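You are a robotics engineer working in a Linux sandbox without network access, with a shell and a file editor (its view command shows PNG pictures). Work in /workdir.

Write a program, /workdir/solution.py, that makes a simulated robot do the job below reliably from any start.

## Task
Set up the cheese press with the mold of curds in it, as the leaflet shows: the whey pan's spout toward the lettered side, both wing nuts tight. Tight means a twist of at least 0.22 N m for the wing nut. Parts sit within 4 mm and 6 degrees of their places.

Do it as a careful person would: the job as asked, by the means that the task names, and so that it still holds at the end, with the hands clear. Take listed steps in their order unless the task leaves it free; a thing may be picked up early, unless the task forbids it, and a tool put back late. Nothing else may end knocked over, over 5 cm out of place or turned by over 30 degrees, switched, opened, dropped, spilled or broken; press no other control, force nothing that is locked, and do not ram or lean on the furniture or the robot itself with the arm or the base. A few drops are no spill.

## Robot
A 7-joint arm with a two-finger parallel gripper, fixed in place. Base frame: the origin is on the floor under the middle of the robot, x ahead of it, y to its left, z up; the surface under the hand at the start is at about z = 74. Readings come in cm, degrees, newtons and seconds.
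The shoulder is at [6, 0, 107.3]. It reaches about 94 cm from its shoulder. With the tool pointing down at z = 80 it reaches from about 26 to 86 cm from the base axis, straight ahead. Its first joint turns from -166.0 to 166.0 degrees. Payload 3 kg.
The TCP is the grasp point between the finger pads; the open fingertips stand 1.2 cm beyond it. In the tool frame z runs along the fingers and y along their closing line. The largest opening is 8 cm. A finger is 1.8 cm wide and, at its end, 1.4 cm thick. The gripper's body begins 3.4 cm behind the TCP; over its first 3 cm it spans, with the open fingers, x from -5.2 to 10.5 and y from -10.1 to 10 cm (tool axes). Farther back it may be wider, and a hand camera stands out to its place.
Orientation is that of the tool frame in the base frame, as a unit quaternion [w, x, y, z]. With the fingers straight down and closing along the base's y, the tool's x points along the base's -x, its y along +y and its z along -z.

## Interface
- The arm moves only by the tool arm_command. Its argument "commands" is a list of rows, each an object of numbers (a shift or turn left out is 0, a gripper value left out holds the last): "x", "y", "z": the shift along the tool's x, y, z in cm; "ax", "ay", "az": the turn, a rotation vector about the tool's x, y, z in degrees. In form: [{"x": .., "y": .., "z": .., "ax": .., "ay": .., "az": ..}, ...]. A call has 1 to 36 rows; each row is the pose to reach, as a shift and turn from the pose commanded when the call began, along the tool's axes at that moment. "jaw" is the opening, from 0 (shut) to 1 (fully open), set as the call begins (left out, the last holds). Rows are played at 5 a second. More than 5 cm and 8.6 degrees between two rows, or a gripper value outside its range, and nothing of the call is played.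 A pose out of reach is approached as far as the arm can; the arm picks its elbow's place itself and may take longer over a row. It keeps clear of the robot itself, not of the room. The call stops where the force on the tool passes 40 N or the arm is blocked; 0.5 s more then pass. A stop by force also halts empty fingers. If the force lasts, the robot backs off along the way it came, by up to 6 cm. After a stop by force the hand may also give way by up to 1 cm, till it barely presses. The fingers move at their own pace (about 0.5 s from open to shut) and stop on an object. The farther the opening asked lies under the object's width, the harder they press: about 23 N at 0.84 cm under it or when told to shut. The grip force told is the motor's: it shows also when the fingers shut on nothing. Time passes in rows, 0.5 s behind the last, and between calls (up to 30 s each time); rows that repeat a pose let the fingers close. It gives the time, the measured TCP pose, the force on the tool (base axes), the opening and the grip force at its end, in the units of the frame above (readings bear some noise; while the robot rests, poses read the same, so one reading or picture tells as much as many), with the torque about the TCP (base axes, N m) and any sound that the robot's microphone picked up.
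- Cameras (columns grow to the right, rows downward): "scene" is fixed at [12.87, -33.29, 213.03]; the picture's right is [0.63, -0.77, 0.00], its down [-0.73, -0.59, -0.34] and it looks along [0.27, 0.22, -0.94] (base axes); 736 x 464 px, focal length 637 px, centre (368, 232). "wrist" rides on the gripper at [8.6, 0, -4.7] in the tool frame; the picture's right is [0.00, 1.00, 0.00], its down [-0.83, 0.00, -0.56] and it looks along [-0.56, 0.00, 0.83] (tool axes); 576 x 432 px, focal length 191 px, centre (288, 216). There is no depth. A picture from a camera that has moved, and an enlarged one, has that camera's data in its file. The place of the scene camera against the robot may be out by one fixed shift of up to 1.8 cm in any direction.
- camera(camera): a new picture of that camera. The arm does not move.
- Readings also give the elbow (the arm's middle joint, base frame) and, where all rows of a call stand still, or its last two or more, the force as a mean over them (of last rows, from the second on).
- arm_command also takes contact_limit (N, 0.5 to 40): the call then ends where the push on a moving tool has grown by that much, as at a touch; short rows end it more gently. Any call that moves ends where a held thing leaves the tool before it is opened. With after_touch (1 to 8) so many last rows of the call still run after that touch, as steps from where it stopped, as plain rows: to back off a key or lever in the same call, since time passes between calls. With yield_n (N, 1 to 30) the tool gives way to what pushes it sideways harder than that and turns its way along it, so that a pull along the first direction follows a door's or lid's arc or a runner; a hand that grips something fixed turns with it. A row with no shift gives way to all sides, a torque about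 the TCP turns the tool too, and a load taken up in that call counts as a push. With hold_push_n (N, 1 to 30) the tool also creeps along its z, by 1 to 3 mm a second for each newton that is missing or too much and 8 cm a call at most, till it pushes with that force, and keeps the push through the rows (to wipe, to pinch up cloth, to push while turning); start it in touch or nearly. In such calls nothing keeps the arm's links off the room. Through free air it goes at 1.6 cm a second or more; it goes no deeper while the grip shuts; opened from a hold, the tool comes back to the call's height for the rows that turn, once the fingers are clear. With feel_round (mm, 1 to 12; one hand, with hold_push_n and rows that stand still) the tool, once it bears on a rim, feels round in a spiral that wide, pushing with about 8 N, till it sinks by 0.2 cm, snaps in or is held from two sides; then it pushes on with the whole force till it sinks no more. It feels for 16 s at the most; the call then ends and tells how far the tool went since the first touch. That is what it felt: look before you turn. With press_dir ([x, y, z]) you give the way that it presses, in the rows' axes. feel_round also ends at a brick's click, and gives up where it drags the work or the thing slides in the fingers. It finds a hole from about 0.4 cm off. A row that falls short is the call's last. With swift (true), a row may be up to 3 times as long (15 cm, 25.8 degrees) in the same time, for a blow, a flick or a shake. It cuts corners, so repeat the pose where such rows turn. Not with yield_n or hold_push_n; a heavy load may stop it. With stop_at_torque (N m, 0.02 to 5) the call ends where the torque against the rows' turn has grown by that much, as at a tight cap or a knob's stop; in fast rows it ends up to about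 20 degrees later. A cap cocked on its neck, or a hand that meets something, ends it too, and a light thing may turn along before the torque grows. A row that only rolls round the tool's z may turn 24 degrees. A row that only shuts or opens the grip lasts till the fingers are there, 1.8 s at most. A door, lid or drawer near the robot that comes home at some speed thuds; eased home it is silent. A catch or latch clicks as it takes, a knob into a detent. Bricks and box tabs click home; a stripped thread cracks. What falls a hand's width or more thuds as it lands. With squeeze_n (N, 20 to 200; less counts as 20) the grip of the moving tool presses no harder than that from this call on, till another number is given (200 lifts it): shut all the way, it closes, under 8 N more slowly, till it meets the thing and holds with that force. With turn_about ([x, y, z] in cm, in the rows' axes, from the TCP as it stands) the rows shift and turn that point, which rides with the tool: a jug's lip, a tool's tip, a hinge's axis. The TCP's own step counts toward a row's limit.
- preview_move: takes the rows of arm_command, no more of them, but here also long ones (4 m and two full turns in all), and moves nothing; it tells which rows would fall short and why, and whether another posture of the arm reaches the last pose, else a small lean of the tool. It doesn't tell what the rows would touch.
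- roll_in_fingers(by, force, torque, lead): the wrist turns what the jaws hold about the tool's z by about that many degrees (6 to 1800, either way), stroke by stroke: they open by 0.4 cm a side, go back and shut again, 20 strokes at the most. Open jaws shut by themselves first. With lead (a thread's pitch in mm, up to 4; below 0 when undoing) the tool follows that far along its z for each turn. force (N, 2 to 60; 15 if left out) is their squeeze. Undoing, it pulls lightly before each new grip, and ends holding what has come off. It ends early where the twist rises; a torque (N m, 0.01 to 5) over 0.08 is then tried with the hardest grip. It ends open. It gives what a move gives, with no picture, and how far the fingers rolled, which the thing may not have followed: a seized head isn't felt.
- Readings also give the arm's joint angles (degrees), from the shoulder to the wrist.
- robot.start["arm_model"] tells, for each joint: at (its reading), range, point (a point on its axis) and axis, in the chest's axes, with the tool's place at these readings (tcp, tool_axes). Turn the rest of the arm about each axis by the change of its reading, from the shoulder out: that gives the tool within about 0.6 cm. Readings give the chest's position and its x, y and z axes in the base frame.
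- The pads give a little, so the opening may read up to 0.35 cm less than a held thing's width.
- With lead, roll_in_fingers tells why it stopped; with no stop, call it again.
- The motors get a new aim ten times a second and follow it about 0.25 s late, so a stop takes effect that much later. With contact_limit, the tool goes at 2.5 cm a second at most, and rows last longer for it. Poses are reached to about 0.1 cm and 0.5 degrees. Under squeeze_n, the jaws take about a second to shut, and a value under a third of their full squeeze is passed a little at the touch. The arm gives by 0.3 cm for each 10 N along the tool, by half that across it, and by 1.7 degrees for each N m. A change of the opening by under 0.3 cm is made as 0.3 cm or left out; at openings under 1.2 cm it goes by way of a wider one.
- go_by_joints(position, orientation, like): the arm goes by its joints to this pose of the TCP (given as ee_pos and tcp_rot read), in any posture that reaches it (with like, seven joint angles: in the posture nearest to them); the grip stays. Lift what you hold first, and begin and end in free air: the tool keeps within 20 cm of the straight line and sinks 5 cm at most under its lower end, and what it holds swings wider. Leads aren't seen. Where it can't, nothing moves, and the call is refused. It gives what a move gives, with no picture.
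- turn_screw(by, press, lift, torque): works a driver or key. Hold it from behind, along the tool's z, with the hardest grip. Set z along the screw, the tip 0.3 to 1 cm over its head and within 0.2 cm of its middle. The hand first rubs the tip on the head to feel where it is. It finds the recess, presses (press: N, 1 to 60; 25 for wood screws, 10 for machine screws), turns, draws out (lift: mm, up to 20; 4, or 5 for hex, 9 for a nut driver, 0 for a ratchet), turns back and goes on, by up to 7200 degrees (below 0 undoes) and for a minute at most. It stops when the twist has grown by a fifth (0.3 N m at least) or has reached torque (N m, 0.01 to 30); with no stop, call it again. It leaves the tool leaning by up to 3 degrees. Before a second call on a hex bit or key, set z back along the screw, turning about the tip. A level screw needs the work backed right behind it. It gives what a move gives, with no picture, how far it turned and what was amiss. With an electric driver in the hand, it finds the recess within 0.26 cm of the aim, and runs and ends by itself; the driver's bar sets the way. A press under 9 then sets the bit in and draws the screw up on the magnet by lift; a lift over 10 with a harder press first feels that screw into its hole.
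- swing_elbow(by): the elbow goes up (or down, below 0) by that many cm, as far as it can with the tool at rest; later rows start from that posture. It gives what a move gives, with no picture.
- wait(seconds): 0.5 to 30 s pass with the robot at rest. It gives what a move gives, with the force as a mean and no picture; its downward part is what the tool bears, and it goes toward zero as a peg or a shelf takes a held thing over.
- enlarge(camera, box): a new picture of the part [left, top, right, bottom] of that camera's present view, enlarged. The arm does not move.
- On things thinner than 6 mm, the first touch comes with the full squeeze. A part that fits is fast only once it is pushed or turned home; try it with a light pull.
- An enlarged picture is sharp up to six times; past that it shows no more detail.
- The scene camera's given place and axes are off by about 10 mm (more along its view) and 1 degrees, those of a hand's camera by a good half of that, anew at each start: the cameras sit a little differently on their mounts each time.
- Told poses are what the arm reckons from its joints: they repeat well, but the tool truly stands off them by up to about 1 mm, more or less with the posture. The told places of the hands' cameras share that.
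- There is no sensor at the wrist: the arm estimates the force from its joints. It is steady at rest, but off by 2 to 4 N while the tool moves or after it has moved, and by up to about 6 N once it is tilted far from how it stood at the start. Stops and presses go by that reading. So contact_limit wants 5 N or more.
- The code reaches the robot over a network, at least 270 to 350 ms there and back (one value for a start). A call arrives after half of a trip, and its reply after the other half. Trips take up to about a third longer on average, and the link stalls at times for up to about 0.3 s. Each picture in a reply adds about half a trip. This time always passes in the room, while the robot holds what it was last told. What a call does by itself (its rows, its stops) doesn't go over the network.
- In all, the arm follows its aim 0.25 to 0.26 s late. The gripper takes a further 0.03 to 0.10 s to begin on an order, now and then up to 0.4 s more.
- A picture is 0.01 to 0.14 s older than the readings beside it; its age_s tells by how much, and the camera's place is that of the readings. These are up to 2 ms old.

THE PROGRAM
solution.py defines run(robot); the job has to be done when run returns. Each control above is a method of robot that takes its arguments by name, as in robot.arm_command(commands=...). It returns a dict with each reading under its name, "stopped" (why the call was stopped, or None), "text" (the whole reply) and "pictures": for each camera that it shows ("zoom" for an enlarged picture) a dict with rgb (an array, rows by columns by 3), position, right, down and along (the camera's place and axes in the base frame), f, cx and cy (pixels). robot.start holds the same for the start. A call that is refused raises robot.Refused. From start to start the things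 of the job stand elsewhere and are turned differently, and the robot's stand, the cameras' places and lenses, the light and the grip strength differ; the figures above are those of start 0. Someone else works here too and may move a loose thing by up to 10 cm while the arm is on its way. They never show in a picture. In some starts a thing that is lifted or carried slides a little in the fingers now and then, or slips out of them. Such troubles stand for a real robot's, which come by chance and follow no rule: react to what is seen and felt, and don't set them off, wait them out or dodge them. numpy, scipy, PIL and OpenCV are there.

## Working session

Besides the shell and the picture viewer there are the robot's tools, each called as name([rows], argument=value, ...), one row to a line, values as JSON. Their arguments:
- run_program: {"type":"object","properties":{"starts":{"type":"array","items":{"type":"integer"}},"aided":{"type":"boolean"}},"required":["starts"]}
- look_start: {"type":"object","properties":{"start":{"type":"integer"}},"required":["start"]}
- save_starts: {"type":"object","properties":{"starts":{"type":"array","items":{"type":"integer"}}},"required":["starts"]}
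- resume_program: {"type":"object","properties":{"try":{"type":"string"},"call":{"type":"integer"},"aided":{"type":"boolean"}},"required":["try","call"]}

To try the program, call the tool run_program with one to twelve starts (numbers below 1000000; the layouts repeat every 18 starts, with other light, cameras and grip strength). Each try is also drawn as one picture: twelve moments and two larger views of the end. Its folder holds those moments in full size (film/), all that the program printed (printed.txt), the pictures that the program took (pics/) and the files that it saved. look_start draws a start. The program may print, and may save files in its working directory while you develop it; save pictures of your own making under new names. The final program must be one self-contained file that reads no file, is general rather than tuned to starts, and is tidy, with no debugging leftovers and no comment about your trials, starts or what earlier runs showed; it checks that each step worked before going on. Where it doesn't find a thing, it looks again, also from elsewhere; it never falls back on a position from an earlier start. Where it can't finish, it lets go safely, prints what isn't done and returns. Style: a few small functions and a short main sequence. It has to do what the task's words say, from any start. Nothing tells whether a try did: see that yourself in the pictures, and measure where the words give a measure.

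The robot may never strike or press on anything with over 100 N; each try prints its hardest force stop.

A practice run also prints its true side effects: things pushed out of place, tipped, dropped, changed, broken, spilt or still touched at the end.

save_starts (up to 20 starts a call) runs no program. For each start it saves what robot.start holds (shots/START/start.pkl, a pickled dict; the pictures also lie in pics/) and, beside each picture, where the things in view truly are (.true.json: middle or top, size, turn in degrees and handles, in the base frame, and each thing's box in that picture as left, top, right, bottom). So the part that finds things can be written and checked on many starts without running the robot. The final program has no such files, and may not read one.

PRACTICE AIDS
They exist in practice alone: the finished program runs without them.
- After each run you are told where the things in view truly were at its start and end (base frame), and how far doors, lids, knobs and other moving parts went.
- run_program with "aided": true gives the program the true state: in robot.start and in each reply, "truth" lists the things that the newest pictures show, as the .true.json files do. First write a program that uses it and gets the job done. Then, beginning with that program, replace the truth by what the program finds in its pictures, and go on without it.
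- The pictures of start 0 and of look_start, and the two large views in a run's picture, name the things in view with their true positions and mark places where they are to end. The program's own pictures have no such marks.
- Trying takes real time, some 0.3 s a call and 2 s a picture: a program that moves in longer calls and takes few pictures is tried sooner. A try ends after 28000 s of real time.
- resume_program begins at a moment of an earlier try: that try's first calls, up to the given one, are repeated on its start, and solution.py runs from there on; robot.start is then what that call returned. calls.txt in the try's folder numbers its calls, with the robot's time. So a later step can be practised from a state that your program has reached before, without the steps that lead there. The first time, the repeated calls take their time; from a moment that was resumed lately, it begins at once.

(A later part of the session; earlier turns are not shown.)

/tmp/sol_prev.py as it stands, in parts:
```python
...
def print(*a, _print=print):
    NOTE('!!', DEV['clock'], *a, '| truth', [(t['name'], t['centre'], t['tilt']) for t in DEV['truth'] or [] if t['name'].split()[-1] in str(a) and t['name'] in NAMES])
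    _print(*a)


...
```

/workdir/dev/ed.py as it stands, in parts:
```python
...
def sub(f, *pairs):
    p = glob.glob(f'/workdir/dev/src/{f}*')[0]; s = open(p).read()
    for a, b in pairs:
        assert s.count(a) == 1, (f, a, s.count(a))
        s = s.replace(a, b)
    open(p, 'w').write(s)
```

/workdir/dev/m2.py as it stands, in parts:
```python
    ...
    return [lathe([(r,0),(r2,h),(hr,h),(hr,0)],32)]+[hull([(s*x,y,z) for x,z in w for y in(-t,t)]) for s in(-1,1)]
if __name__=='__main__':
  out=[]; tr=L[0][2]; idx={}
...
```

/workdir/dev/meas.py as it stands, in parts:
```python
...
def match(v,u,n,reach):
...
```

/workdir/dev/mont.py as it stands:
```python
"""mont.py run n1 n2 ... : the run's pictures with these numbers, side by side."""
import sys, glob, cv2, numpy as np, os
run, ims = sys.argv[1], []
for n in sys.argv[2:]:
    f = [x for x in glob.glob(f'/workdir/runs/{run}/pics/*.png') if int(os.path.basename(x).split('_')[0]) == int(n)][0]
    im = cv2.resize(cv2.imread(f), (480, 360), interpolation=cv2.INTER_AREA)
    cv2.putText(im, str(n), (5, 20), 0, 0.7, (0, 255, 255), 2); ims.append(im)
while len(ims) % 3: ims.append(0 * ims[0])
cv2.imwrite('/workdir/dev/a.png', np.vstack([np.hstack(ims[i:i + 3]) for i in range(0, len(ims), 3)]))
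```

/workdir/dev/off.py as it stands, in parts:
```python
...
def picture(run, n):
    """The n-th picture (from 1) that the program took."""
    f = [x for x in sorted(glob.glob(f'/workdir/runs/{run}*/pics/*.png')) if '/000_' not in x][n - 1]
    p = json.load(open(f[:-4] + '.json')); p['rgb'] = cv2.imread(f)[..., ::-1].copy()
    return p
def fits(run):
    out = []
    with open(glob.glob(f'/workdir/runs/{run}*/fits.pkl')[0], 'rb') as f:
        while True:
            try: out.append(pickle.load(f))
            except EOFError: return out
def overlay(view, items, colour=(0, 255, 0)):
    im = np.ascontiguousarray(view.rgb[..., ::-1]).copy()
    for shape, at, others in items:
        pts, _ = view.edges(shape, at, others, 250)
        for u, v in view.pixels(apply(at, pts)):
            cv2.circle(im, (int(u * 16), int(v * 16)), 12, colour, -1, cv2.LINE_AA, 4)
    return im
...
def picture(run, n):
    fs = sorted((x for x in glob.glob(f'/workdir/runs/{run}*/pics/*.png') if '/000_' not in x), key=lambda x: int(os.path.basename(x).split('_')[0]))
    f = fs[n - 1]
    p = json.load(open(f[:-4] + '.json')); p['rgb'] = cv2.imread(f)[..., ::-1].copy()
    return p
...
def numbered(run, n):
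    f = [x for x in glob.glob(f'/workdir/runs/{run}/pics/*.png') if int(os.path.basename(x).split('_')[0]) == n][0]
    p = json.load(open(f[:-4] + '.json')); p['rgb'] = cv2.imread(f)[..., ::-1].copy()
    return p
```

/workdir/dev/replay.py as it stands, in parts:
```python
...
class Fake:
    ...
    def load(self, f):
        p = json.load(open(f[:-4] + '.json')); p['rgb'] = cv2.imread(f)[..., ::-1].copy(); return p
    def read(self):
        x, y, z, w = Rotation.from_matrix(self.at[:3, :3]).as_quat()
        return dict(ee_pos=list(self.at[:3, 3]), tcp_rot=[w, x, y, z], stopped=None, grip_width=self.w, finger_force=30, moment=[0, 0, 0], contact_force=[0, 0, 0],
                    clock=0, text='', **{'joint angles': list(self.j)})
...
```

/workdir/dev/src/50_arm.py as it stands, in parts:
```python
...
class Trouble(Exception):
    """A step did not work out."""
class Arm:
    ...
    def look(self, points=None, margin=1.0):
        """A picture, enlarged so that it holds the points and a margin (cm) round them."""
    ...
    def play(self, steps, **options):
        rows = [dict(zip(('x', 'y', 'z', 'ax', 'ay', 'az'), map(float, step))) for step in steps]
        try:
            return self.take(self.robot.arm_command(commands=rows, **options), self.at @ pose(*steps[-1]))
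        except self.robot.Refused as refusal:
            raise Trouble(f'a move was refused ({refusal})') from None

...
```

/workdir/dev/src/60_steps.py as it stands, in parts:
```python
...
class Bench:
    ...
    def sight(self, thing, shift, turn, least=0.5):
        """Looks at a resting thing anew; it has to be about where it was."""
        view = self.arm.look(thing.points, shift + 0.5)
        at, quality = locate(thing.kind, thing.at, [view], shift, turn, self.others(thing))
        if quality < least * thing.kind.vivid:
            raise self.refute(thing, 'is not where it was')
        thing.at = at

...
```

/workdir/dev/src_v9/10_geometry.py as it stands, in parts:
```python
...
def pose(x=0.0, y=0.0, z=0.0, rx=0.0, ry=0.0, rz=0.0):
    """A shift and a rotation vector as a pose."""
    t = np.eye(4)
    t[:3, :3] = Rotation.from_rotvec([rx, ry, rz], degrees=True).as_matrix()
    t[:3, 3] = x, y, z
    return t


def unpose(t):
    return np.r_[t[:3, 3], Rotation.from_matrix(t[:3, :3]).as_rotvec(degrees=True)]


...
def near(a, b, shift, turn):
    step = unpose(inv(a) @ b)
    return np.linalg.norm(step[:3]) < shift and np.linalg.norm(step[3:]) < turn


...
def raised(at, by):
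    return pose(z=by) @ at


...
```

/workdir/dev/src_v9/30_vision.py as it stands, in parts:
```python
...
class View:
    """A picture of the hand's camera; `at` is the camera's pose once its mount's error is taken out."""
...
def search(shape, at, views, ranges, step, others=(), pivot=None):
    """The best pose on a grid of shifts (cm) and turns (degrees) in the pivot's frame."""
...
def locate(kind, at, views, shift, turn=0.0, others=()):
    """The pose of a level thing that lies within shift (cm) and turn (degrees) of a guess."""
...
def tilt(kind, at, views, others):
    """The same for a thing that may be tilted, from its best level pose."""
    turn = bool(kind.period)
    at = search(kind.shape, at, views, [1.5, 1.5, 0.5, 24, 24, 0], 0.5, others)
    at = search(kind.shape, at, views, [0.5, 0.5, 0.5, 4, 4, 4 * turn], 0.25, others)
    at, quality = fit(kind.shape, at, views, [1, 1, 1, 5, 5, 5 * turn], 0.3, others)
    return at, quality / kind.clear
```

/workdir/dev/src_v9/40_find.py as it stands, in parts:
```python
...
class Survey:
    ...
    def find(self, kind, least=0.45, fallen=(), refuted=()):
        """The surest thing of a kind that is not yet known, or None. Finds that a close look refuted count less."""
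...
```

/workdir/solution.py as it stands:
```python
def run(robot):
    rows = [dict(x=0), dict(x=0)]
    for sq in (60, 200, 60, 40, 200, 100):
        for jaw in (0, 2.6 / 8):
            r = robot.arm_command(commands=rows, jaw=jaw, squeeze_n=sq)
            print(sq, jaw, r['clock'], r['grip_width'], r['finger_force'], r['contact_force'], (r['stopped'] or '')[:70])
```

```bash
cd /workdir/dev; cat ed.py; python3 - <<'E'
from ed import sub
sub('50', ("""            self.play(np.zeros((2, 6)), jaw=float(np.clip(opening / 8, 0, 1)), **options)
            if abs(self.width - opening) < 0.4 or self.reading['finger_force'] > 8:
""", """            halted = self.play(np.zeros((2, 6)), jaw=float(np.clip(opening / 8, 0, 1)), **options)
            if self.reading['finger_force'] > 8 or abs(self.width - opening) < 0.4 and not halted:
"""))
E
grep -n "seat whey" -A12 ../runs/061_start142/log.txt | cut -c1-220 | head -30; python3 mont.py 058_start142 108 109 112 113 119 120 2>&1 | tail -1; ls ../runs/058_start142/pics | grep png | sed -n 40,75p | tr '\n' ' '
```

```text
import glob
def sub(f, *pairs):
    p = glob.glob(f'/workdir/dev/src/{f}*')[0]; s = open(p).read()
    for a, b in pairs:
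        assert s.count(a) == 1, (f, a, s.count(a))
        s = s.replace(a, b)
    open(p, 'w').write(s)
73:seat whey pan 0.09
74-   #77 148s arm 2 [0. 0. 0. 0. 0. 0.] {'jaw': 0.25} -> [39.46 39.39 79.86] F [1.3 0.2 0.5] M [-0.21  0.11  0.07] w 1.96 0.0 -162  
75-   #78 150s arm 4 [-1.03  0.16 -4.89 -0.   -0.   -0.  ]  -> [39.45 39.41 84.89] F [0.1 1.1 0.4] M [-0.24 -0.01  0.1 ] w 1.96 0.0 -161  
76- fit p45 cheese press q 0.77 at [42.02 34.04 74.  ] tilt 0.0 moved [0.01 0.02 0.   0.   0.   0.05] err [ 0.21 -0.04  0.  ] 0.1 true tilt 0
77- fit p46 whey pan q 0.6 at [42.08 34.04 77.38] tilt 0.0 moved [-0.04 -0.    0.    0.    0.    0.26] err [ 0.2  -0.04 -0.02] -0.3 true tilt 0
78-== checkpoint put1 call 80 clock 149.9 real 147
79-> reach mold g0 seat cost 0.0 sw 0
80-   #81 153s arm 7 [ -3.93   0.54 -18.65   0.    -0.     0.  ]  -> [ 39.39  39.44 103.97] F [ 1.9  0.4 -0.3] M [-0.05  0.16  0.08] w 1.96 0.1 -158  
81-   #82 161s arm 36 [  3.84  32.58   0.36  17.75  -1.43 171.42]  -> [ 56.67  11.55 103.75] F [1.8 0.6 0.8] M [-0.13  0.22  0.06] w 1.96 0.1 [ 29  -3 -16 127  -1  56 -19]  
82-   #83 163s arm 3 [ 0.19 -0.54  0.    0.12 -0.17  2.95]  -> [ 56.85  11.   103.81] F [1.3 0.3 0.9] M [-0.17  0.13  0.09] w 1.96 0.1 -17  
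83-   #84 164s go_ 0   -> [ 50.04   9.49 103.7 ] F [1.3 0.3 0.7] M [-0.11  0.23  0.14] w 1.96 0.1 [ 12 -14   0 140   0  54 -18]  
84-   #85 166s arm 3 [-6.66 -2.14 -0.    0.    0.   -0.  ]  -> [ 56.89  10.91 103.7 ] F [ 1.2 -0.3  1.8] M [-0.12  0.11  0.12] w 1.96 0.0 -18  
85-   #86 167s arm 2 [0. 0. 0. 0. 0. 0.] {'jaw': 0.33} -> [ 56.9   11.02 103.71] F [ 1.2 -0.6  1.7] M [-0.07  0.14  0.09] w 2.56 0.1 -18  
IndexError: list index out of range
069_zoom.png 072_zoom.png 078_zoom.png 082_zoom.png 083_zoom.png 086_wrist.png 087_zoom.png 092_wrist.png 093_zoom.png 099_wrist.png 1005_zoom.png 1007_zoom.png 100_zoom.png 1012_zoom.png 1016_zoom.png 1017_zoom.png 1019_wrist.png 1020_zoom.png 1025_wrist.png 1026_zoom.png 1031_wrist.png 1032_zoom.png 1037_wrist.png 1038_zoom.png 1044_wrist.png 1045_zoom.png 1050_wrist.png 1051_zoom.png 1066_zoom.png 1068_zoom.png 106_wrist.png 1073_zoom.png 1077_zoom.png 1078_zoom.png 107_zoom.png 1080_wrist.png 
```

```bash
cd /workdir; grep -n "halted" dev/src/50_arm.py; ls runs/058_start142/pics | grep png | sort -n | sed -n 38,70p | tr '\n' ' '; echo; cat dev/t35.py | head -40
```

```text
152:            halted = self.play(np.zeros((2, 6)), jaw=float(np.clip(opening / 8, 0, 1)), **options)
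153:            if self.reading['finger_force'] > 8 or abs(self.width - opening) < 0.4 and not halted:
063_zoom.png 068_zoom.png 069_zoom.png 072_zoom.png 078_zoom.png 082_zoom.png 083_zoom.png 086_wrist.png 087_zoom.png 092_wrist.png 093_zoom.png 099_wrist.png 100_zoom.png 106_wrist.png 107_zoom.png 112_wrist.png 113_zoom.png 119_wrist.png 120_zoom.png 130_zoom.png 133_zoom.png 138_zoom.png 142_zoom.png 143_zoom.png 146_wrist.png 147_zoom.png 152_wrist.png 153_zoom.png 159_wrist.png 160_zoom.png 165_wrist.png 166_zoom.png 172_wrist.png 
import glob,re,collections,numpy as np
S=collections.defaultdict(list)
for d in sorted(sum((glob.glob(f'runs/{a}*') for a in ('033','039','042','051','054')),[])):
    stage=None;n=0;lying=False
    for l in open(d+'/log.txt',errors='ignore'):
        if l.startswith('> '): stage=l.split()[1]; n=0; up=' seat ' in l; seen=set()
        if l.startswith('seat'): stage='after' if stage=='put' else 'nut'; n=0
        if l.startswith(' SURVEY'): stage=None
        m=re.match(r' fit p(\d+) (.*) q ([\d.]+) at .* err \[(.*?)\] \S+ true tilt (\d+)',l)
        if m and stage in('reach','after','carry','put'):
            name,q,err,tilt=m.group(2),float(m.group(3)),np.array(m.group(4).split(),float),int(m.group(5))
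            good=np.linalg.norm(err[:2])<0.45 and tilt<8 and abs(err[2])<0.5
            if name=='cheese press': S[name,'press',good].append((q,d)); continue
            n+=1
            if stage=='reach' and up and n<=2: S[name,f'sight{n}',good].append((q,d))
            elif stage=='after' : S[name,'seated',good].append((q,d))
            elif stage=='put' or stage=='reach' and up and m.group(1) not in seen: S[name,'held',good].append((q,d)); seen.add(m.group(1))
for k in sorted(S):
    v=sorted(S[k]); q=[x[0] for x in v]
    print(f'{k[0]:14s}{k[1]:7s}','good' if k[2] else 'BAD ',len(q),'med',np.median(q), (q[:6] if k[2] else q[::-1][:8]), v[0 if k[2] else -1][1][5:])
```

```bash
cd /workdir/dev; cat > t40.py <<'E'
from off import *
import re
def check(kind, at, view, others):
    best = None
    lev, ql = fit(kind.shape, at, [view], [0.3, 0.3, 0, 0, 0, 2 * bool(kind.period)], 0.15, others)
    s = search(kind.shape, raised(at, 0.2), [view], [0.3, 0.3, 0.2, 3, 3, 0], 0.1, others)
    t, q = fit(kind.shape, s, [view], [0.3, 0.3, 0.3, 2, 2, 2 * bool(kind.period)], 0.15, others)
    return ql, q, np.degrees(np.arccos(min(1, t[2, 2]))), t[2, 3] - at[2, 3]
if __name__ == '__main__':
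    for d in sorted(glob.glob('/workdir/runs/05[146]_*') + glob.glob('/workdir/runs/061_*')):
        run = d.split('/')[-1]
        L = open(d + '/log.txt', errors='ignore').read().split('\n')
        k = [i for i, l in enumerate(L) if l.startswith('== checkpoint put1')]
        if not k: continue
        l = L[k[0] - 1]; n = int(re.match(r' fit p(\d+)', l).group(1))
        F = fits(run); f = [f for f in F if f['n'] == n][-1]; pr = [g for g in F if g['n'] == n - 1][-1]
        v = View(picture(run, n), f['mount'], f['width'])
        print(run, np.array(check(PAN, f['at'], v, [(PRESS.shape, pr['at'])])), l[l.find('err'):], flush=True)
E
timeout 560 python3 t40.py
```

```text
051_start102 [0.58 0.72 0.32 0.11] err [ 0.14 -0.09 -0.02] 0.0 true tilt 0
051_start103 [0.78 0.79 0.08 0.02] err [-0.17  0.14 -0.02] 0.2 true tilt 0
051_start104 [0.61 0.62 0.38 0.03] err [-0.06 -0.07 -0.02] -0.2 true tilt 0
051_start105 [0.61 0.77 0.22 0.08] err [ 0.04  0.04 -0.02] -0.1 true tilt 0
051_start106 [0.73 0.73 0.33 0.05] err [-0.12 -0.07 -0.02] -0.1 true tilt 0
051_start107 [0.67 0.78 0.39 0.06] err [ 0.14  0.24 -0.02] 0.1 true tilt 0
051_start108 [ 0.69  0.76  0.36 -0.01] err [ 0.16 -0.17 -0.02] 0.2 true tilt 0
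051_start109 [0.63 0.79 0.33 0.04] err [-0.11 -0.14 -0.02] -0.2 true tilt 0
051_start110 [0.48 0.73 0.06 0.12] err [-0.05 -0.09 -0.02] -0.3 true tilt 0
051_start112 [0.65 0.76 0.16 0.05] err [ 0.02 -0.2  -0.02] -0.0 true tilt 0
051_start113 [0.76 0.76 0.12 0.02] err [ 0.   -0.11 -0.02] -0.3 true tilt 0
054_start111 [0.66 0.8  0.37 0.1 ] err [-0.24 -0.09 -0.02] -0.3 true tilt 0
054_start114 [0.73 0.77 0.44 0.1 ] err [-0.11 -0.08 -0.02] 0.1 true tilt 0
054_start115 [ 0.73  0.72  0.22 -0.02] err [ 0.01 -0.04 -0.02] 0.2 true tilt 0
054_start116 [0.76 0.76 0.27 0.07] err [-0.08  0.01 -0.02] -0.0 true tilt 0
054_start117 [0.64 0.73 0.43 0.11] err [ 0.01 -0.06 -0.02] -0.1 true tilt 0
054_start118 [0.7  0.75 0.11 0.05] err [ 0.01  0.12 -0.02] 0.3 true tilt 0
054_start119 [0.66 0.68 0.32 0.06] err [ 0.04 -0.14 -0.02] 0.1 true tilt 0
054_start120 [0.77 0.77 0.12 0.03] err [-0.09  0.08 -0.02] 0.4 true tilt 0
054_start121 [0.56 0.79 0.29 0.09] err [ 0.15  0.08 -0.02] 0.1 true tilt 0
054_start122 [0.76 0.79 0.19 0.02] err [-0.05 -0.21 -0.02] 0.1 true tilt 0
054_start123 [0.47 0.8  0.18 0.12] err [-0.09 -0.06 -0.02] -0.6 true tilt 0
054_start124 [0.64 0.7  0.15 0.06] err [ 0.03  0.15 -0.02] 0.4 true tilt 0
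056_start111 [0.63 0.74 1.78 0.05] err [-0.3   0.13 -0.02] -0.6 true tilt 0
056_start118 [ 0.72  0.73  0.38 -0.  ] err [ 0.03  0.17 -0.02] 0.4 true tilt 0
056_start122 [0.87 0.85 0.18 0.  ] err [-0.1  -0.29 -0.02] -0.1 true tilt 0
056_start125 [0.84 0.85 0.32 0.05] err [-0.06  0.05 -0.02] -0.2 true tilt 0
056_start126 [0.79 0.82 0.21 0.01] err [-0.06 -0.08 -0.02] -0.4 true tilt 0
056_start127 [0.63 0.77 0.36 0.03] err [-0.11 -0.09 -0.02] -0.5 true tilt 0
056_start128 [0.8  0.83 0.17 0.09] err [ 0.06 -0.1  -0.02] 0.1 true tilt 0
056_start129 [0.71 0.77 0.14 0.03] err [ 0.1  -0.03 -0.02] -0.4 true tilt 0
056_start130 [ 0.7   0.78  0.35 -0.  ] err [ 0.17 -0.05 -0.02] -0.4 true tilt 0
056_start131 [0.74 0.78 0.35 0.04] err [-0.07  0.15 -0.02] -0.1 true tilt 0
056_start132 [ 0.53  0.64  0.63 -0.03] err [-0.1   0.01 -0.02] 0.5 true tilt 0
056_start133 [ 0.77  0.81  0.34 -0.  ] err [ 0.15 -0.   -0.02] 0.4 true tilt 0
061_start135 [0.68 0.84 0.06 0.07] err [-0.04  0.11 -0.02] 0.2 true tilt 0
061_start136 [ 0.73  0.78  0.45 -0.04] err [-0.02  0.09 -0.02] -0.3 true tilt 0
061_start142 [0.6  0.65 0.15 0.05] err [ 0.2  -0.04 -0.02] -0.3 true tilt 0
061_start145 [0.64 0.69 0.07 0.06] err [-0.16  0.01 -0.02] 0.0 true tilt 0
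```

```bash
cd /workdir; timeout 560 python3 dev/replay.py 058_start142 /workdir/runs/061_start142/cp_put1.pkl 120; grep -v "^   #" /tmp/replay/log.txt | tail -22 | cut -c1-200; cp /tmp/replay/fits.pkl /tmp/fits142.pkl
```

```text
Again: the whey pan is not where it was.
 fit p43 cheese press q 0.77 at [42.03 34.03 74.  ] tilt 0.0 moved [-0.02 -0.1   0.    0.    0.    0.13]
  picture 87 tool off the aim by [ 0.  0. -0. -0. -0. -0.]
 fit p44 whey pan q 0.6 at [41.89 33.99 79.73] tilt 0.5 moved [-0.04  0.02  0.01  0.13 -0.09 -0.27]
 fit p44 whey pan q 0.62 at [42.06 34.11 79.75] tilt 0.93 moved [ 0.05  0.   -0.09  0.38  0.06  0.01]
  hold [  0.2    6.26   2.45 177.49   0.14 -18.77]
  picture 92 tool off the aim by [ 0.46 -0.08  2.27  0.14 -0.02 -0.06]
 fit p45 cheese press q 0.63 at [42.05 34.04 74.  ] tilt 0.0 moved [ 0.02 -0.    0.    0.    0.    0.1 ]
  picture 93 tool off the aim by [ 0.   -0.    0.01  0.    0.    0.  ]
 fit p46 cheese press q 0.14 at [34.65 15.82 74.  ] tilt 0.0 moved [-0.07 -0.02  0.    0.    0.    1.05]
  picture 99 tool off the aim by [ 0.02  0.03 -0.02 -0.06 -0.27 -0.03]
 fit p47 cheese press q 0.15 at [34.59 15.81 74.  ] tilt 0.0 moved [-0.06  0.01  0.    0.    0.   -0.02]
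  picture 100 tool off the aim by [ 0.   -0.    0.01  0.    0.    0.  ]
 fit p48 whey pan q 0.18 at [41.75 34.43 77.38] tilt 0.0 moved [ 0.02 -0.02  0.    0.    0.    0.3 ]
!! 0 Again: the whey pan is not where it was. | truth []
> recover 
> seek whey pan
  picture 106 tool off the aim by [  -8.11    5.83   31.54  -17.28   -0.5  -161.08]
  picture 107 tool off the aim by [-0.01 -0.    0.01 -0.01 -0.01  0.  ]
  picture 112 tool off the aim by [ 0.08  0.02 -0.06  0.08 -0.7  -0.05]
  picture 113 tool off the aim by [-0.01 -0.    0.02 -0.   -0.01 -0.  ]
  picture 119 tool off the aim by [-0.61  0.26 -2.82  0.3   0.13 -0.03]
  picture 120 tool off the aim by [-0.   -0.01  0.01 -0.   -0.   -0.  ]
```

```bash
cd /workdir/dev; cat > t41.py <<'E'
from t40 import *
F = []
with open('/tmp/fits142.pkl', 'rb') as f:
    while True:
        try: F.append(pickle.load(f))
        except EOFError: break
pr = [f for f in F if f['n'] == 43][-1]
v = View(numbered('058_start142', 120), pr['mount'], 2.0)
others = [(PRESS.shape, pr['at'])]
at, q = locate(PAN, pr['at'] @ pose(0, 0, BOARD), [v], 0.5, 4, others)
print(q, unpose(inv(pr['at'] @ pose(0, 0, BOARD)) @ at), np.array(check(PAN, at, v, others)))
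s = search(PAN.shape, raised(at, 0.2), [v], [0.3, 0.3, 0.2, 3, 3, 0], 0.1, others)
t, q = fit(PAN.shape, s, [v], [0.3, 0.3, 0.3, 2, 2, 2], 0.15, others)
print(q, unpose(inv(pr['at'] @ pose(0, 0, BOARD)) @ t))
t2, q = tilt(PAN, at, [v], others)
print(q, unpose(inv(pr['at'] @ pose(0, 0, BOARD)) @ t2))
cv2.imwrite('a.png', np.hstack([overlay(v, [(PAN.shape, at, others)]), overlay(v, [(PAN.shape, t, others)])]))
E
python3 t41.py
```

```text
0.4334956109523773 [-0.    0.17  0.    0.    0.    0.52] [0.43 0.66 3.6  0.39]
0.6570813059806824 [ 0.45  0.15  0.39 -0.2  -3.59  0.47]
0.6673798561096191 [ 0.5   0.16  0.44  0.01 -3.91  0.36]
```

View /workdir/dev/a.png

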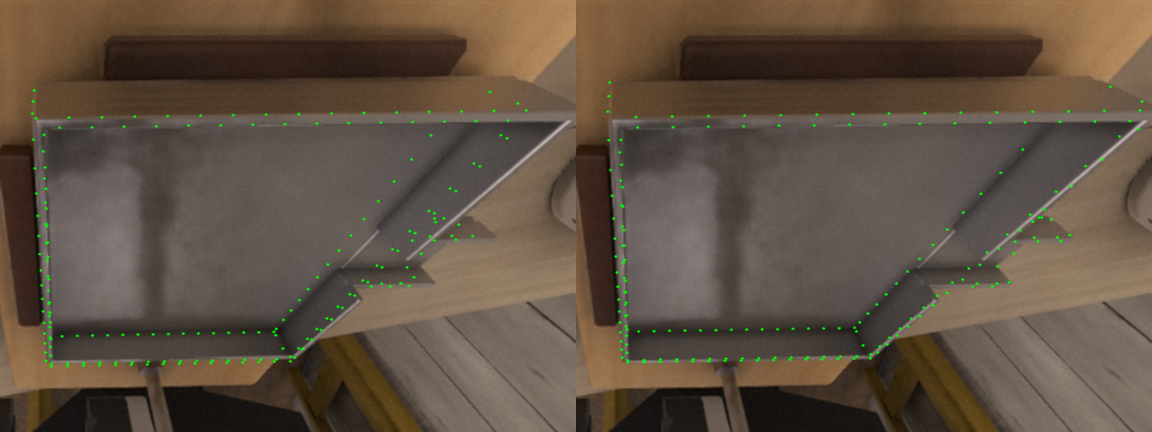

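```bash
cd /workdir/dev; cat > t42.py <<'E'
from off import *
import re, time
for d in sorted(glob.glob('/workdir/runs/05[146]_*') + glob.glob('/workdir/runs/061_*')+ glob.glob('/workdir/runs/04[2]_*')):
    run = d.split('/')[-1]
    L = open(d + '/log.txt', errors='ignore').read().split('\n')
    k = [i for i, l in enumerate(L) if l.startswith('== checkpoint put1')]
    if not k: continue
    l = L[k[0] - 1]; n = int(re.match(r' fit p(\d+)', l).group(1))
    F = fits(run); f = [f for f in F if f['n'] == n][-1]; pr = [g for g in F if g['n'] == n - 1][-1]
    v = View(picture(run, n), f['mount'], f['width']); t0 = time.time()
    t, q = tilt(PAN, f['at'], [v], [(PRESS.shape, pr['at'])])
    print(run, round(f['q'], 2), round(q, 2), unpose(inv(f['at']) @ t), round(time.time() - t0, 1), flush=True)
E
timeout 570 python3 t42.py
```

```text
042_start100 0.68 0.77 [ 0.03 -0.04  0.04  0.19  0.02 -0.16] 2.0
042_start101 0.53 0.66 [ 0.04 -0.04  0.1  -0.28 -0.22  0.27] 2.6
042_start90 0.73 0.7 [-0.06 -0.05  0.08 -0.22  0.14  0.08] 2.5
042_start91 0.72 0.72 [ 0.02  0.04  0.03 -0.1  -0.27  0.17] 2.1
042_start92 0.72 0.79 [-0.03  0.06  0.04 -0.27  0.22 -0.21] 2.1
042_start93 0.77 0.81 [ 0.01 -0.02  0.04 -0.01 -0.15  0.08] 2.6
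042_start94 0.64 0.73 [-0.01 -0.06  0.07 -0.05  0.01 -0.05] 2.5
042_start95 0.73 0.66 [ 0.03  0.06 -0.03 -0.2   0.86  0.23] 2.1
042_start96 0.74 0.75 [ 0.02  0.01  0.03  0.01 -0.1   0.01] 2.0
042_start97 0.7 0.67 [-0.   -0.06  0.04  0.32  0.14  0.05] 2.6
042_start98 0.79 0.8 [ 0.04  0.05  0.06 -0.02 -0.15  0.13] 2.0
042_start99 0.79 0.8 [-0.01  0.03  0.04 -0.03 -0.05  0.01] 2.1
051_start102 0.58 0.75 [-0.   -0.01  0.07 -0.64  0.04  0.03] 2.5
051_start103 0.79 0.8 [ 0.   -0.01  0.02 -0.04 -0.07  0.01] 2.4
051_start104 0.62 0.61 [ 0.02 -0.07  0.04  0.27 -0.29 -0.22] 2.3
051_start105 0.62 0.76 [ 0.05 -0.08  0.08  0.21 -0.08 -0.41] 2.0
051_start106 0.73 0.73 [ 0.06 -0.04  0.08 -0.63 -0.14  0.03] 2.5
051_start107 0.68 0.78 [-0.02  0.05  0.06 -0.34  0.2  -0.18] 2.1
051_start108 0.69 0.77 [ 0.   -0.04 -0.    0.47  0.35  0.2 ] 2.2
051_start109 0.66 0.72 [ 0.02  0.01  0.05 -0.17 -0.21 -0.1 ] 2.1
051_start110 0.48 0.75 [ 0.01  0.    0.12 -0.   -0.07  0.03] 2.4
051_start112 0.66 0.77 [-0.   -0.04  0.06  0.02  0.06 -0.02] 2.7
051_start113 0.75 0.75 [ 0.01  0.02  0.02 -0.09 -0.18  0.14] 2.0
054_start111 0.66 0.66 [ 0.16  0.28  0.26 -0.27 -0.93  0.79] 2.1
054_start114 0.73 0.77 [-0.04  0.09  0.09 -0.3   0.3  -0.2 ] 2.1
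054_start115 0.74 0.76 [-0.08 -0.    0.04 -0.6   0.1   0.06] 2.5
054_start116 0.75 0.77 [ 0.04  0.08  0.08 -0.15 -0.21  0.1 ] 2.2
054_start117 0.63 0.75 [ 0.    0.1   0.1  -0.32  0.33 -0.24] 2.1
054_start118 0.71 0.74 [-0.   -0.02  0.02  0.35 -0.11 -0.04] 2.2
054_start119 0.58 0.68 [ 0.03 -0.05  0.06 -0.17 -0.26  0.22] 2.4
054_start120 0.77 0.79 [0.02 0.02 0.04 0.09 0.04 0.02] 1.9
054_start121 0.55 0.79 [ 0.09  0.    0.09  0.14 -0.25  0.14] 2.1
054_start122 0.77 0.79 [ 0.01  0.01  0.02  0.17  0.07 -0.02] 2.1
054_start123 0.46 0.79 [ 0.09  0.    0.12  0.11 -0.14  0.22] 2.1
054_start124 0.64 0.72 [ 0.03  0.01  0.06 -0.14 -0.1  -0.14] 2.1
056_start111 0.63 0.65 [0.21 0.02 0.1  1.01 0.25 0.12] 2.4
056_start118 0.72 0.74 [ 0.02 -0.02  0.01  0.28 -0.1  -0.26] 2.0
056_start122 0.87 0.86 [ 0.01  0.01  0.01 -0.07 -0.18  0.03] 2.2
056_start125 0.84 0.83 [ 0.06 -0.    0.    0.05  0.29 -0.11] 2.3
056_start126 0.79 0.81 [-0.01 -0.04  0.02  0.23  0.3   0.1 ] 2.5
056_start127 0.63 0.77 [-0.03  0.04  0.03 -0.09 -0.34  0.31] 2.1
056_start128 0.8 0.79 [-0.02  0.07  0.04 -0.16  0.31 -0.19] 2.2
056_start129 0.7 0.64 [ 0.22 -0.29  0.24  0.3  -0.25 -0.16] 2.6
056_start130 0.73 0.78 [ 0.   -0.01 -0.    0.18 -0.3  -0.08] 2.5
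056_start131 0.72 0.78 [ 0.02  0.01  0.04 -0.17 -0.3  -0.08] 2.2
056_start132 0.53 0.68 [-0.03 -0.01  0.07 -0.12  0.19 -0.12] 2.0
056_start133 0.77 0.8 [-0.   -0.02 -0.    0.26  0.22  0.09] 2.4
061_start135 0.69 0.84 [-0.08 -0.    0.07 -0.05  0.04  0.06] 2.2
061_start136 0.75 0.78 [-0.02 -0.01 -0.04  0.61 -0.27 -0.37] 2.1
061_start142 0.6 0.64 [ 0.03  0.01  0.05  0.02 -0.09 -0.24] 2.1
061_start145 0.65 0.75 [-0.06  0.03  0.02 -0.23 -0.2   0.3 ] 2.0
```

```bash
cd /workdir/dev; python3 - <<'E'
from ed import sub
sub('60', ("""    def fit_press(self, at):
""", """    def check_flat(self, pan):
        \"\"\"The pan can ride on a cleat and still look nearly right, so its tilt is measured.\"\"\"
        at = tilt(PAN, pan.at, [self.arm.look(pan.points)], self.others(pan))[0]
        if at[2, 2] < np.cos(np.radians(2.4)):
            pan.at = at
            raise Trouble('the whey pan rides on a cleat')

    def fit_press(self, at):
"""), ("""        self.sight(thing, 0.5, 4, 0.45)
        off =""", """        self.sight(thing, 0.5, 4, 0.45)
        if kind is PAN:
            self.check_flat(thing)
        off ="""))
E
cd /workdir; sed -i "s/('033','039','042','051','054')/('039','042','051','054','056','061')/" dev/t35.py; python3 dev/t35.py; grep -n "!!" runs/061_*/log.txt | cut -c1-220
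```

```text
cheese mold   held    BAD  2 med 0.345 [0.37, 0.32] 054_start124
cheese mold   held    good 232 med 0.85 [0.34, 0.41, 0.45, 0.48, 0.6, 0.62] 061_start135
cheese mold   seated  good 58 med 0.725 [0.41, 0.55, 0.56, 0.57, 0.58, 0.6] 056_start111
cheese mold   sight1  good 69 med 0.91 [0.86, 0.87, 0.87, 0.87, 0.87, 0.87] 056_start133
cheese mold   sight2  BAD  6 med 0.05500000000000001 [0.1, 0.08, 0.07, 0.04, 0.04, 0.04] 054_start122
cheese mold   sight2  good 63 med 0.75 [0.45, 0.47, 0.52, 0.52, 0.56, 0.6] 056_start111
cheese press  press   BAD  2 med 0.275 [0.29, 0.26] 056_start111
cheese press  press   good 1447 med 0.9 [0.45, 0.5, 0.62, 0.63, 0.65, 0.66] 056_start111
follower disc held    BAD  1 med 0.08 [0.08] 039_start87
follower disc held    good 236 med 0.65 [0.31, 0.46, 0.47, 0.49, 0.49, 0.49] 042_start97
follower disc seated  good 58 med 0.77 [0.6, 0.64, 0.65, 0.66, 0.68, 0.69] 056_start111
follower disc sight1  good 67 med 0.92 [0.84, 0.88, 0.89, 0.89, 0.89, 0.89] 051_start104
follower disc sight2  BAD  2 med 0.035 [0.04, 0.03] 051_start104
follower disc sight2  good 65 med 0.9 [0.66, 0.69, 0.69, 0.73, 0.83, 0.84] 061_start136
press spring  held    BAD  60 med 0.7 [0.88, 0.84, 0.83, 0.83, 0.8, 0.8, 0.79, 0.79] 054_start115
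press spring  held    good 403 med 0.71 [0.33, 0.47, 0.48, 0.48, 0.49, 0.49] 042_start100
press spring  seated  BAD  2 med 0.74 [0.77, 0.71] 051_start103
press spring  seated  good 114 med 0.77 [0.6, 0.63, 0.63, 0.64, 0.65, 0.66] 056_start127
press spring  sight1  BAD  6 med 0.495 [0.69, 0.67, 0.57, 0.42, 0.42, 0.4] 051_start103
press spring  sight1  good 121 med 0.67 [0.43, 0.46, 0.47, 0.49, 0.49, 0.52] 039_start74
press spring  sight2  BAD  8 med 0.43 [0.74, 0.7, 0.45, 0.43, 0.43, 0.34, 0.06, 0.0] 051_start103
press spring  sight2  good 119 med 0.76 [0.61, 0.61, 0.64, 0.65, 0.65, 0.65] 039_start78
pressure bar  held    BAD  4 med 0.76 [0.78, 0.77, 0.75, 0.18] 056_start128
pressure bar  held    good 234 med 0.96 [0.7, 0.7, 0.74, 0.75, 0.75, 0.76] 056_start132
pressure bar  seated  BAD  2 med 0.6749999999999999 [0.94, 0.41] 056_start111
pressure bar  seated  good 58 med 0.88 [0.78, 0.78, 0.78, 0.78, 0.79, 0.8] 039_start78
pressure bar  sight1  BAD  2 med 0.375 [0.42, 0.33] 042_start92
pressure bar  sight1  good 66 med 1.0 [0.96, 0.98, 0.98, 0.98, 0.99, 0.99] 056_start111
pressure bar  sight2  BAD  1 med 0.4 [0.4] 042_start92
pressure bar  sight2  good 66 med 0.97 [0.91, 0.92, 0.92, 0.92, 0.92, 0.92] 056_start111
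pusher block  held    BAD  2 med 0.32 [0.4, 0.24] 056_start118
pusher block  held    good 235 med 0.95 [0.51, 0.82, 0.83, 0.85, 0.85, 0.86] 051_start113
pusher block  seated  good 58 med 0.82 [0.7, 0.72, 0.75, 0.75, 0.75, 0.75] 042_start97
pusher block  sight1  good 65 med 0.88 [0.83, 0.84, 0.84, 0.85, 0.85, 0.85] 051_start104
pusher block  sight2  BAD  1 med 0.07 [0.07] 056_start130
pusher block  sight2  good 64 med 0.89 [0.49, 0.63, 0.77, 0.78, 0.81, 0.81] 056_start111
top bar       held    BAD  5 med 0.73 [0.97, 0.75, 0.73, 0.72, 0.67] 056_start127
top bar       held    good 233 med 0.98 [0.89, 0.9, 0.91, 0.92, 0.92, 0.92] 039_start84
top bar       seated  BAD  1 med 0.21 [0.21] 056_start127
top bar       seated  good 56 med 0.95 [0.88, 0.91, 0.91, 0.91, 0.92, 0.92] 042_start101
top bar       sight1  BAD  3 med 0.56 [0.97, 0.56, 0.15] 056_start127
top bar       sight1  good 67 med 0.98 [0.83, 0.84, 0.86, 0.89, 0.89, 0.91] 056_start131
top bar       sight2  BAD  2 med 0.7849999999999999 [0.97, 0.6] 056_start127
top bar       sight2  good 67 med 0.94 [0.84, 0.84, 0.85, 0.86, 0.86, 0.87] 039_start78
whey pan      held    BAD  12 med 0.365 [0.78, 0.56, 0.52, 0.48, 0.38, 0.37, 0.36, 0.35] 051_start110
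whey pan      held    good 244 med 0.75 [0.5, 0.59, 0.6, 0.6, 0.6, 0.61] 042_start95
whey pan      seated  good 64 med 0.695 [0.46, 0.48, 0.51, 0.53, 0.53, 0.55] 054_start123
whey pan      sight1  good 73 med 0.76 [0.53, 0.58, 0.62, 0.63, 0.66, 0.66] 056_start133
whey pan      sight2  BAD  3 med 0.06 [0.13, 0.06, 0.05] 054_start116
whey pan      sight2  good 69 med 0.75 [0.53, 0.56, 0.6, 0.61, 0.61, 0.62] 054_start111
wing nut      held    BAD  2 med 0.92 [0.93, 0.91] 056_start128
wing nut      held    good 230 med 0.92 [0.36, 0.44, 0.62, 0.62, 0.66, 0.67] 061_start135
wing nut      sight1  BAD  2 med 0.645 [0.93, 0.36] 056_start128
wing nut      sight1  good 123 med 0.91 [0.81, 0.84, 0.86, 0.87, 0.87, 0.87] 054_start123
wing nut      sight2  BAD  2 med 0.495 [0.91, 0.08] 056_start128
wing nut      sight2  good 122 med 0.92 [0.83, 0.85, 0.85, 0.86, 0.86, 0.86] 039_start86
runs/061_start135/log.txt:71:!! 150.9 Again: the whey pan is not in the fingers as it was. | truth [('whey pan', [56.9, -5.2, 79.4], 9)]
runs/061_start135/log.txt:76:!! 155.7 Again: the arm did not arrive (stopped in row 3: the held thing left the tool; the commanded pose is now the measured one). | truth []
runs/061_start135/log.txt:718:!! 1264.3 The press is set up and both wing nuts are tight. | truth [('cheese press', [55.7, -3.8, 85.5], 0), ('wing nut', [61.8, 3.4, 96.9], 0), ('wing nut', [49.9, -11.4, 96.9], 0)]
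runs/061_start136/log.txt:661:!! 1180.9 The press is set up and both wing nuts are tight. | truth [('cheese press', [59.4, 1.7, 85.5], 0), ('wing nut', [56.5, -7.3, 96.9], 0), ('wing nut', [61.8, 10.9, 96.9], 0)]
runs/061_start142/log.txt:122:!! 228.6 Again: the follower disc is not where it was. | truth [('follower disc', [70.8, -7.9, 75.6], 0)]
runs/061_start142/log.txt:701:!! 1245.6 The press is set up and both wing nuts are tight. | truth [('cheese press', [41.7, 34.3, 85.5], 0), ('wing nut', [33.2, 30.0, 96.9], 0), ('wing nut', [50.4, 38.1, 96.9], 0)]
runs/061_start145/log.txt:653:!! 1153.7 The press is set up and both wing nuts are tight. | truth [('cheese press', [36.8, 40.2, 85.5], 0), ('wing nut', [33.2, 49.0, 96.9], 0), ('wing nut', [40.8, 31.6, 96.9], 0)]
```

```bash
cd /workdir; sed -n 110,135p runs/061_start142/log.txt | cut -c1-200; cat runs/058_start136/printed.txt
```

```text
   #106 209s arm 4 [ 0.01  0.02 -5.   -0.    0.    0.  ]  -> [46.01 31.19 90.31] F [ 1.2 -0.6  1.5] M [-0.05  0.06  0.03] w 2.59 0.1 -17  
 fit p54 cheese press q 0.85 at [41.98 34.09 74.  ] tilt 0.0 moved [ 0.01  0.03  0.    0.    0.   -0.04] err [0.18 0.02 0.  ] 0.1 true tilt 0
 fit p55 cheese mold q 0.67 at [41.99 34.12 77.8 ] tilt 0.0 moved [-0.05 -0.03  0.    0.    0.   -0.  ] err [0.09 0.02 0.  ] 0.0 true tilt 0
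== checkpoint put2 call 108 clock 209.0 real 196
> reach follower disc g0 seat cost 0.0 sw 0
   #109 212s arm 5 [  0.02   0.08 -13.38  -0.    -0.     0.  ]  -> [ 46.03  31.17 103.72] F [ 1.9  0.3 -0.1] M [-0.25  0.24  0.07] w 2.59 0.0 -18  
   #110 216s arm 17 [ 12.61 -35.8   -0.16   0.29  -0.21  40.1 ]  -> [ 68.22   0.29 103.64] F [1.1 1.1 0.8] M [-0.29  0.12  0.1 ] w 2.59 0.0 [ 14  15 -15 104   4  61 -18]  
   #111 218s go_ 0   -> [ 68.16   0.37 103.67] F [0.7 0.7 0.7] M [-0.13  0.08  0.05] w 2.59 0.0 [  0  14   0 105   0  61 -15]  
   #112 219s arm 2 [0. 0. 0. 0. 0. 0.] {'jaw': 0.57} -> [ 68.16   0.38 103.66] F [0.7 0.7 0.7] M [-0.14  0.08  0.06] w 4.59 0.1 -15  
 fit p56 follower disc q 0.89 at [68.36  0.34 74.  ] tilt 0.0 moved [ 0.02 -0.03  0.    0.    0.    0.  ] err [ 0.06 -0.06  0.  ] -0.0 true tilt 0
   #114 229s arm 36 [-0.09 -0.09 20.68  0.04 -0.16  0.02] {'contact_limit': 12} -> [68.31  0.35 83.01] F [1.5 0.6 1.2] M [-0.06  0.05  0.05] w 4.59 0.0 [  0  32   0 111   0  37 -15]  
 fit p57 follower disc q 0.03 at [67.93  0.05 74.  ] tilt 0.0 moved [ 0.09 -0.13  0.    0.    0.    0.  ] err [-2.87  7.95  0.  ] -0.0 true tilt 0
!! 228.6 Again: the follower disc is not where it was. | truth [('follower disc', [70.8, -7.9, 75.6], 0)]
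> recover 
   #116 230s arm 2 [0. 0. 0. 0. 0. 0.] {'jaw': 0.57} -> [68.31  0.35 83.02] F [1.5 0.7 1.1] M [-0.07  0.05  0.05] w 4.59 0.0 -15  
   #117 233s arm 8 [  0.06   0.01 -20.68  -0.    -0.     0.  ]  -> [ 68.1    0.31 103.7 ] F [ 1.4 -0.5  0.6] M [-0.06  0.14  0.05] w 4.59 0.0 [  0  14   0 105   0  61 -15]  
> seek follower disc
   #118 234s arm 5 [ 5.91  1.54 -8.23  0.   -0.18 14.72]  -> [ 61.98   0.25 111.84] F [ 1.3 -0.7  0.9] M [-0.09  0.16  0.03] w 4.59 0.1 0  
 SURVEY 4
 FIND follower disc  [70.84 -7.9 ] 0 err 0.04 TRUE [([70.8, -7.9, 75.6], 0)] 0
> reach follower disc g2 seat cost 0.3 sw 0
   #126 240s arm 7 [ -8.68  -8.23   8.14   0.03 -11.6    0.23]  -> [ 70.79  -7.92 103.79] F [ 1.5 -0.3  0.9] M [-0.09  0.2   0.13] w 4.59 0.0 -9  
   #127 242s arm 2 [0. 0. 0. 0. 0. 0.] {'jaw': 0.57} -> [ 70.79  -7.91 103.78] F [ 1.5 -0.5  0.9] M [-0.07  0.2   0.15] w 4.59 0.0 -9  
 fit p65 follower disc q 0.91 at [70.86 -7.9  74.  ] tilt 0.0 moved [-0.02  0.    0.    0.    0.   -0.  ] err [ 0.06 -0.    0.  ] -0.0 true tilt 0
   #129 251s arm 36 [ 4.31 -0.   20.35 -0.07 -0.09 -0.04] {'contact_limit': 12} -> [70.77 -7.88 83.  ] F [ 0.4 -0.3  1.8] M [-0.1   0.07  0.1 ] w 4.59 0.0 [ -5  34  -2 113   6  22 -12]  
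 fit p66 follower disc q 0.87 at [70.85 -7.86 74.  ] tilt 0.0 moved [ 0.01 -0.04  0.    0.    0.   -0.  ] err [0.05 0.04 0.  ] -0.0 true tilt 0
Again: the follower disc is not where it was.
Again: the follower disc is not where it was.
Again: the follower disc is not where it was.
Again: the arm did not arrive (stopped in row 5: the force on the tool changed by as much as was asked; the commanded pose now lies on the row's line, as far along as the tool got).
Again: the arm did not arrive (stopped in row 5: the force on the tool changed by as much as was asked; the commanded pose now lies on the row's line, as far along as the tool got).
Again: the arm did not arrive (stopped in row 5: the force on the tool changed by as much as was asked; the commanded pose now lies on the row's line, as far along as the tool got).
Again: the pressure bar is not where it was.
Again: the elbow does not swing into place.
Again: the elbow does not swing into place.
Again: the elbow does not swing into place.
Again: the elbow does not swing into place.
Again: the elbow does not swing into place.
Again: the elbow does not swing into place.
Again: the elbow does not swing into place.
Again: the elbow does not swing into place.
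Again: the elbow does not swing into place.
Again: the elbow does not swing into place.
Again: the elbow does not swing into place.
Not done: the pressure bar is not in its place.
```

```bash
cd /workdir/dev; cat > lst.py <<'E'
"""lst.py run first last : the tool's pose at each picture."""
from off import *
run, a, b = sys.argv[1], int(sys.argv[2]), int(sys.argv[3])
prev = None
for f in sorted(glob.glob(f'/workdir/runs/{run}/pics/*.json'), key=lambda x: int(os.path.basename(x).split('_')[0])):
    n = int(os.path.basename(f).split('_')[0])
    if a <= n <= b and 'true' not in f and 'scene' not in f:
        p = json.load(open(f)); p['rgb'] = np.zeros((432, 576, 3), np.uint8)
        t = View(p, np.eye(4), 8).tool
        if prev is None or not near(prev, t, 0.05, 0.1): print(f'{n}:{t[0,3]:.1f},{t[1,3]:.1f},{t[2,3]:.1f},t{np.degrees(np.arccos(-t[2,2])):.0f}', end='  ')
        prev = t
E
python3 lst.py 058_start136 100 900
```

```text
101:52.5,0.3,84.6,t1  107:54.7,-25.8,103.7,t0  109:54.6,-25.7,87.7,t0  115:54.6,-25.7,84.5,t1  120:55.5,5.5,110.8,t0  124:55.5,5.6,88.8,t0  130:55.6,5.5,90.4,t1  137:75.7,-41.5,103.9,t12  140:75.6,-41.5,83.0,t12  144:62.7,-33.7,112.0,t0  154:62.7,-33.8,110.0,t0  162:62.8,-33.8,110.0,t0  172:62.7,-33.8,110.0,t0  182:75.6,-41.5,103.9,t11  184:75.7,-41.6,83.0,t11  190:62.7,-33.8,112.1,t0  199:62.7,-33.8,110.0,t0  209:62.7,-33.8,110.0,t0  217:62.6,-33.7,110.0,t0  227:75.7,-41.5,103.9,t11  229:75.7,-41.6,83.1,t11  233:62.8,-33.9,112.0,t0  243:37.5,21.3,122.0,t0  252:38.9,-19.0,122.0,t0  262:59.1,1.9,122.0,t0  270:59.2,1.9,117.9,t0  280:59.1,2.0,118.0,t0  289:59.1,1.9,118.0,t0  299:59.1,1.9,110.1,t0  307:59.1,1.9,110.0,t0  315:59.1,2.0,110.0,t0  326:62.7,-33.8,110.0,t0  334:62.7,-33.8,110.0,t0  343:62.7,-33.8,110.1,t0  353:75.7,-41.5,103.8,t12  355:75.7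,-41.5,82.9,t12  360:75.8,-41.7,80.1,t11  363:59.1,2.0,106.2,t12  367:59.0,1.9,90.7,t12  373:59.1,1.8,91.4,t12  380:88.1,28.2,103.8,t48  383:88.1,28.2,83.8,t48  388:88.1,28.1,80.7,t48  392:59.1,1.9,106.9,t48  395:59.1,1.7,91.9,t48  402:59.2,1.9,93.4,t48  408:71.2,40.9,103.7,t26  410:71.0,41.0,81.7,t26  418:71.2,40.9,103.8,t18  420:72.9,39.6,81.7,t18  427:73.2,41.2,103.8,t26  429:72.9,42.9,81.7,t26  437:73.1,44.4,103.8,t26  439:73.0,46.3,81.7,t26  444:61.2,36.1,112.1,t0  455:81.1,41.6,103.8,t48  457:81.1,41.6,82.4,t48  469:71.0,49.0,103.9,t18  471:71.7,49.8,81.7,t18  476:71.8,49.8,78.7,t18  
```

```bash
cd /workdir/dev; python3 mont.py 058_start136 408 410 418 420 427 429 437 439 444
```

```text
(no output)
```

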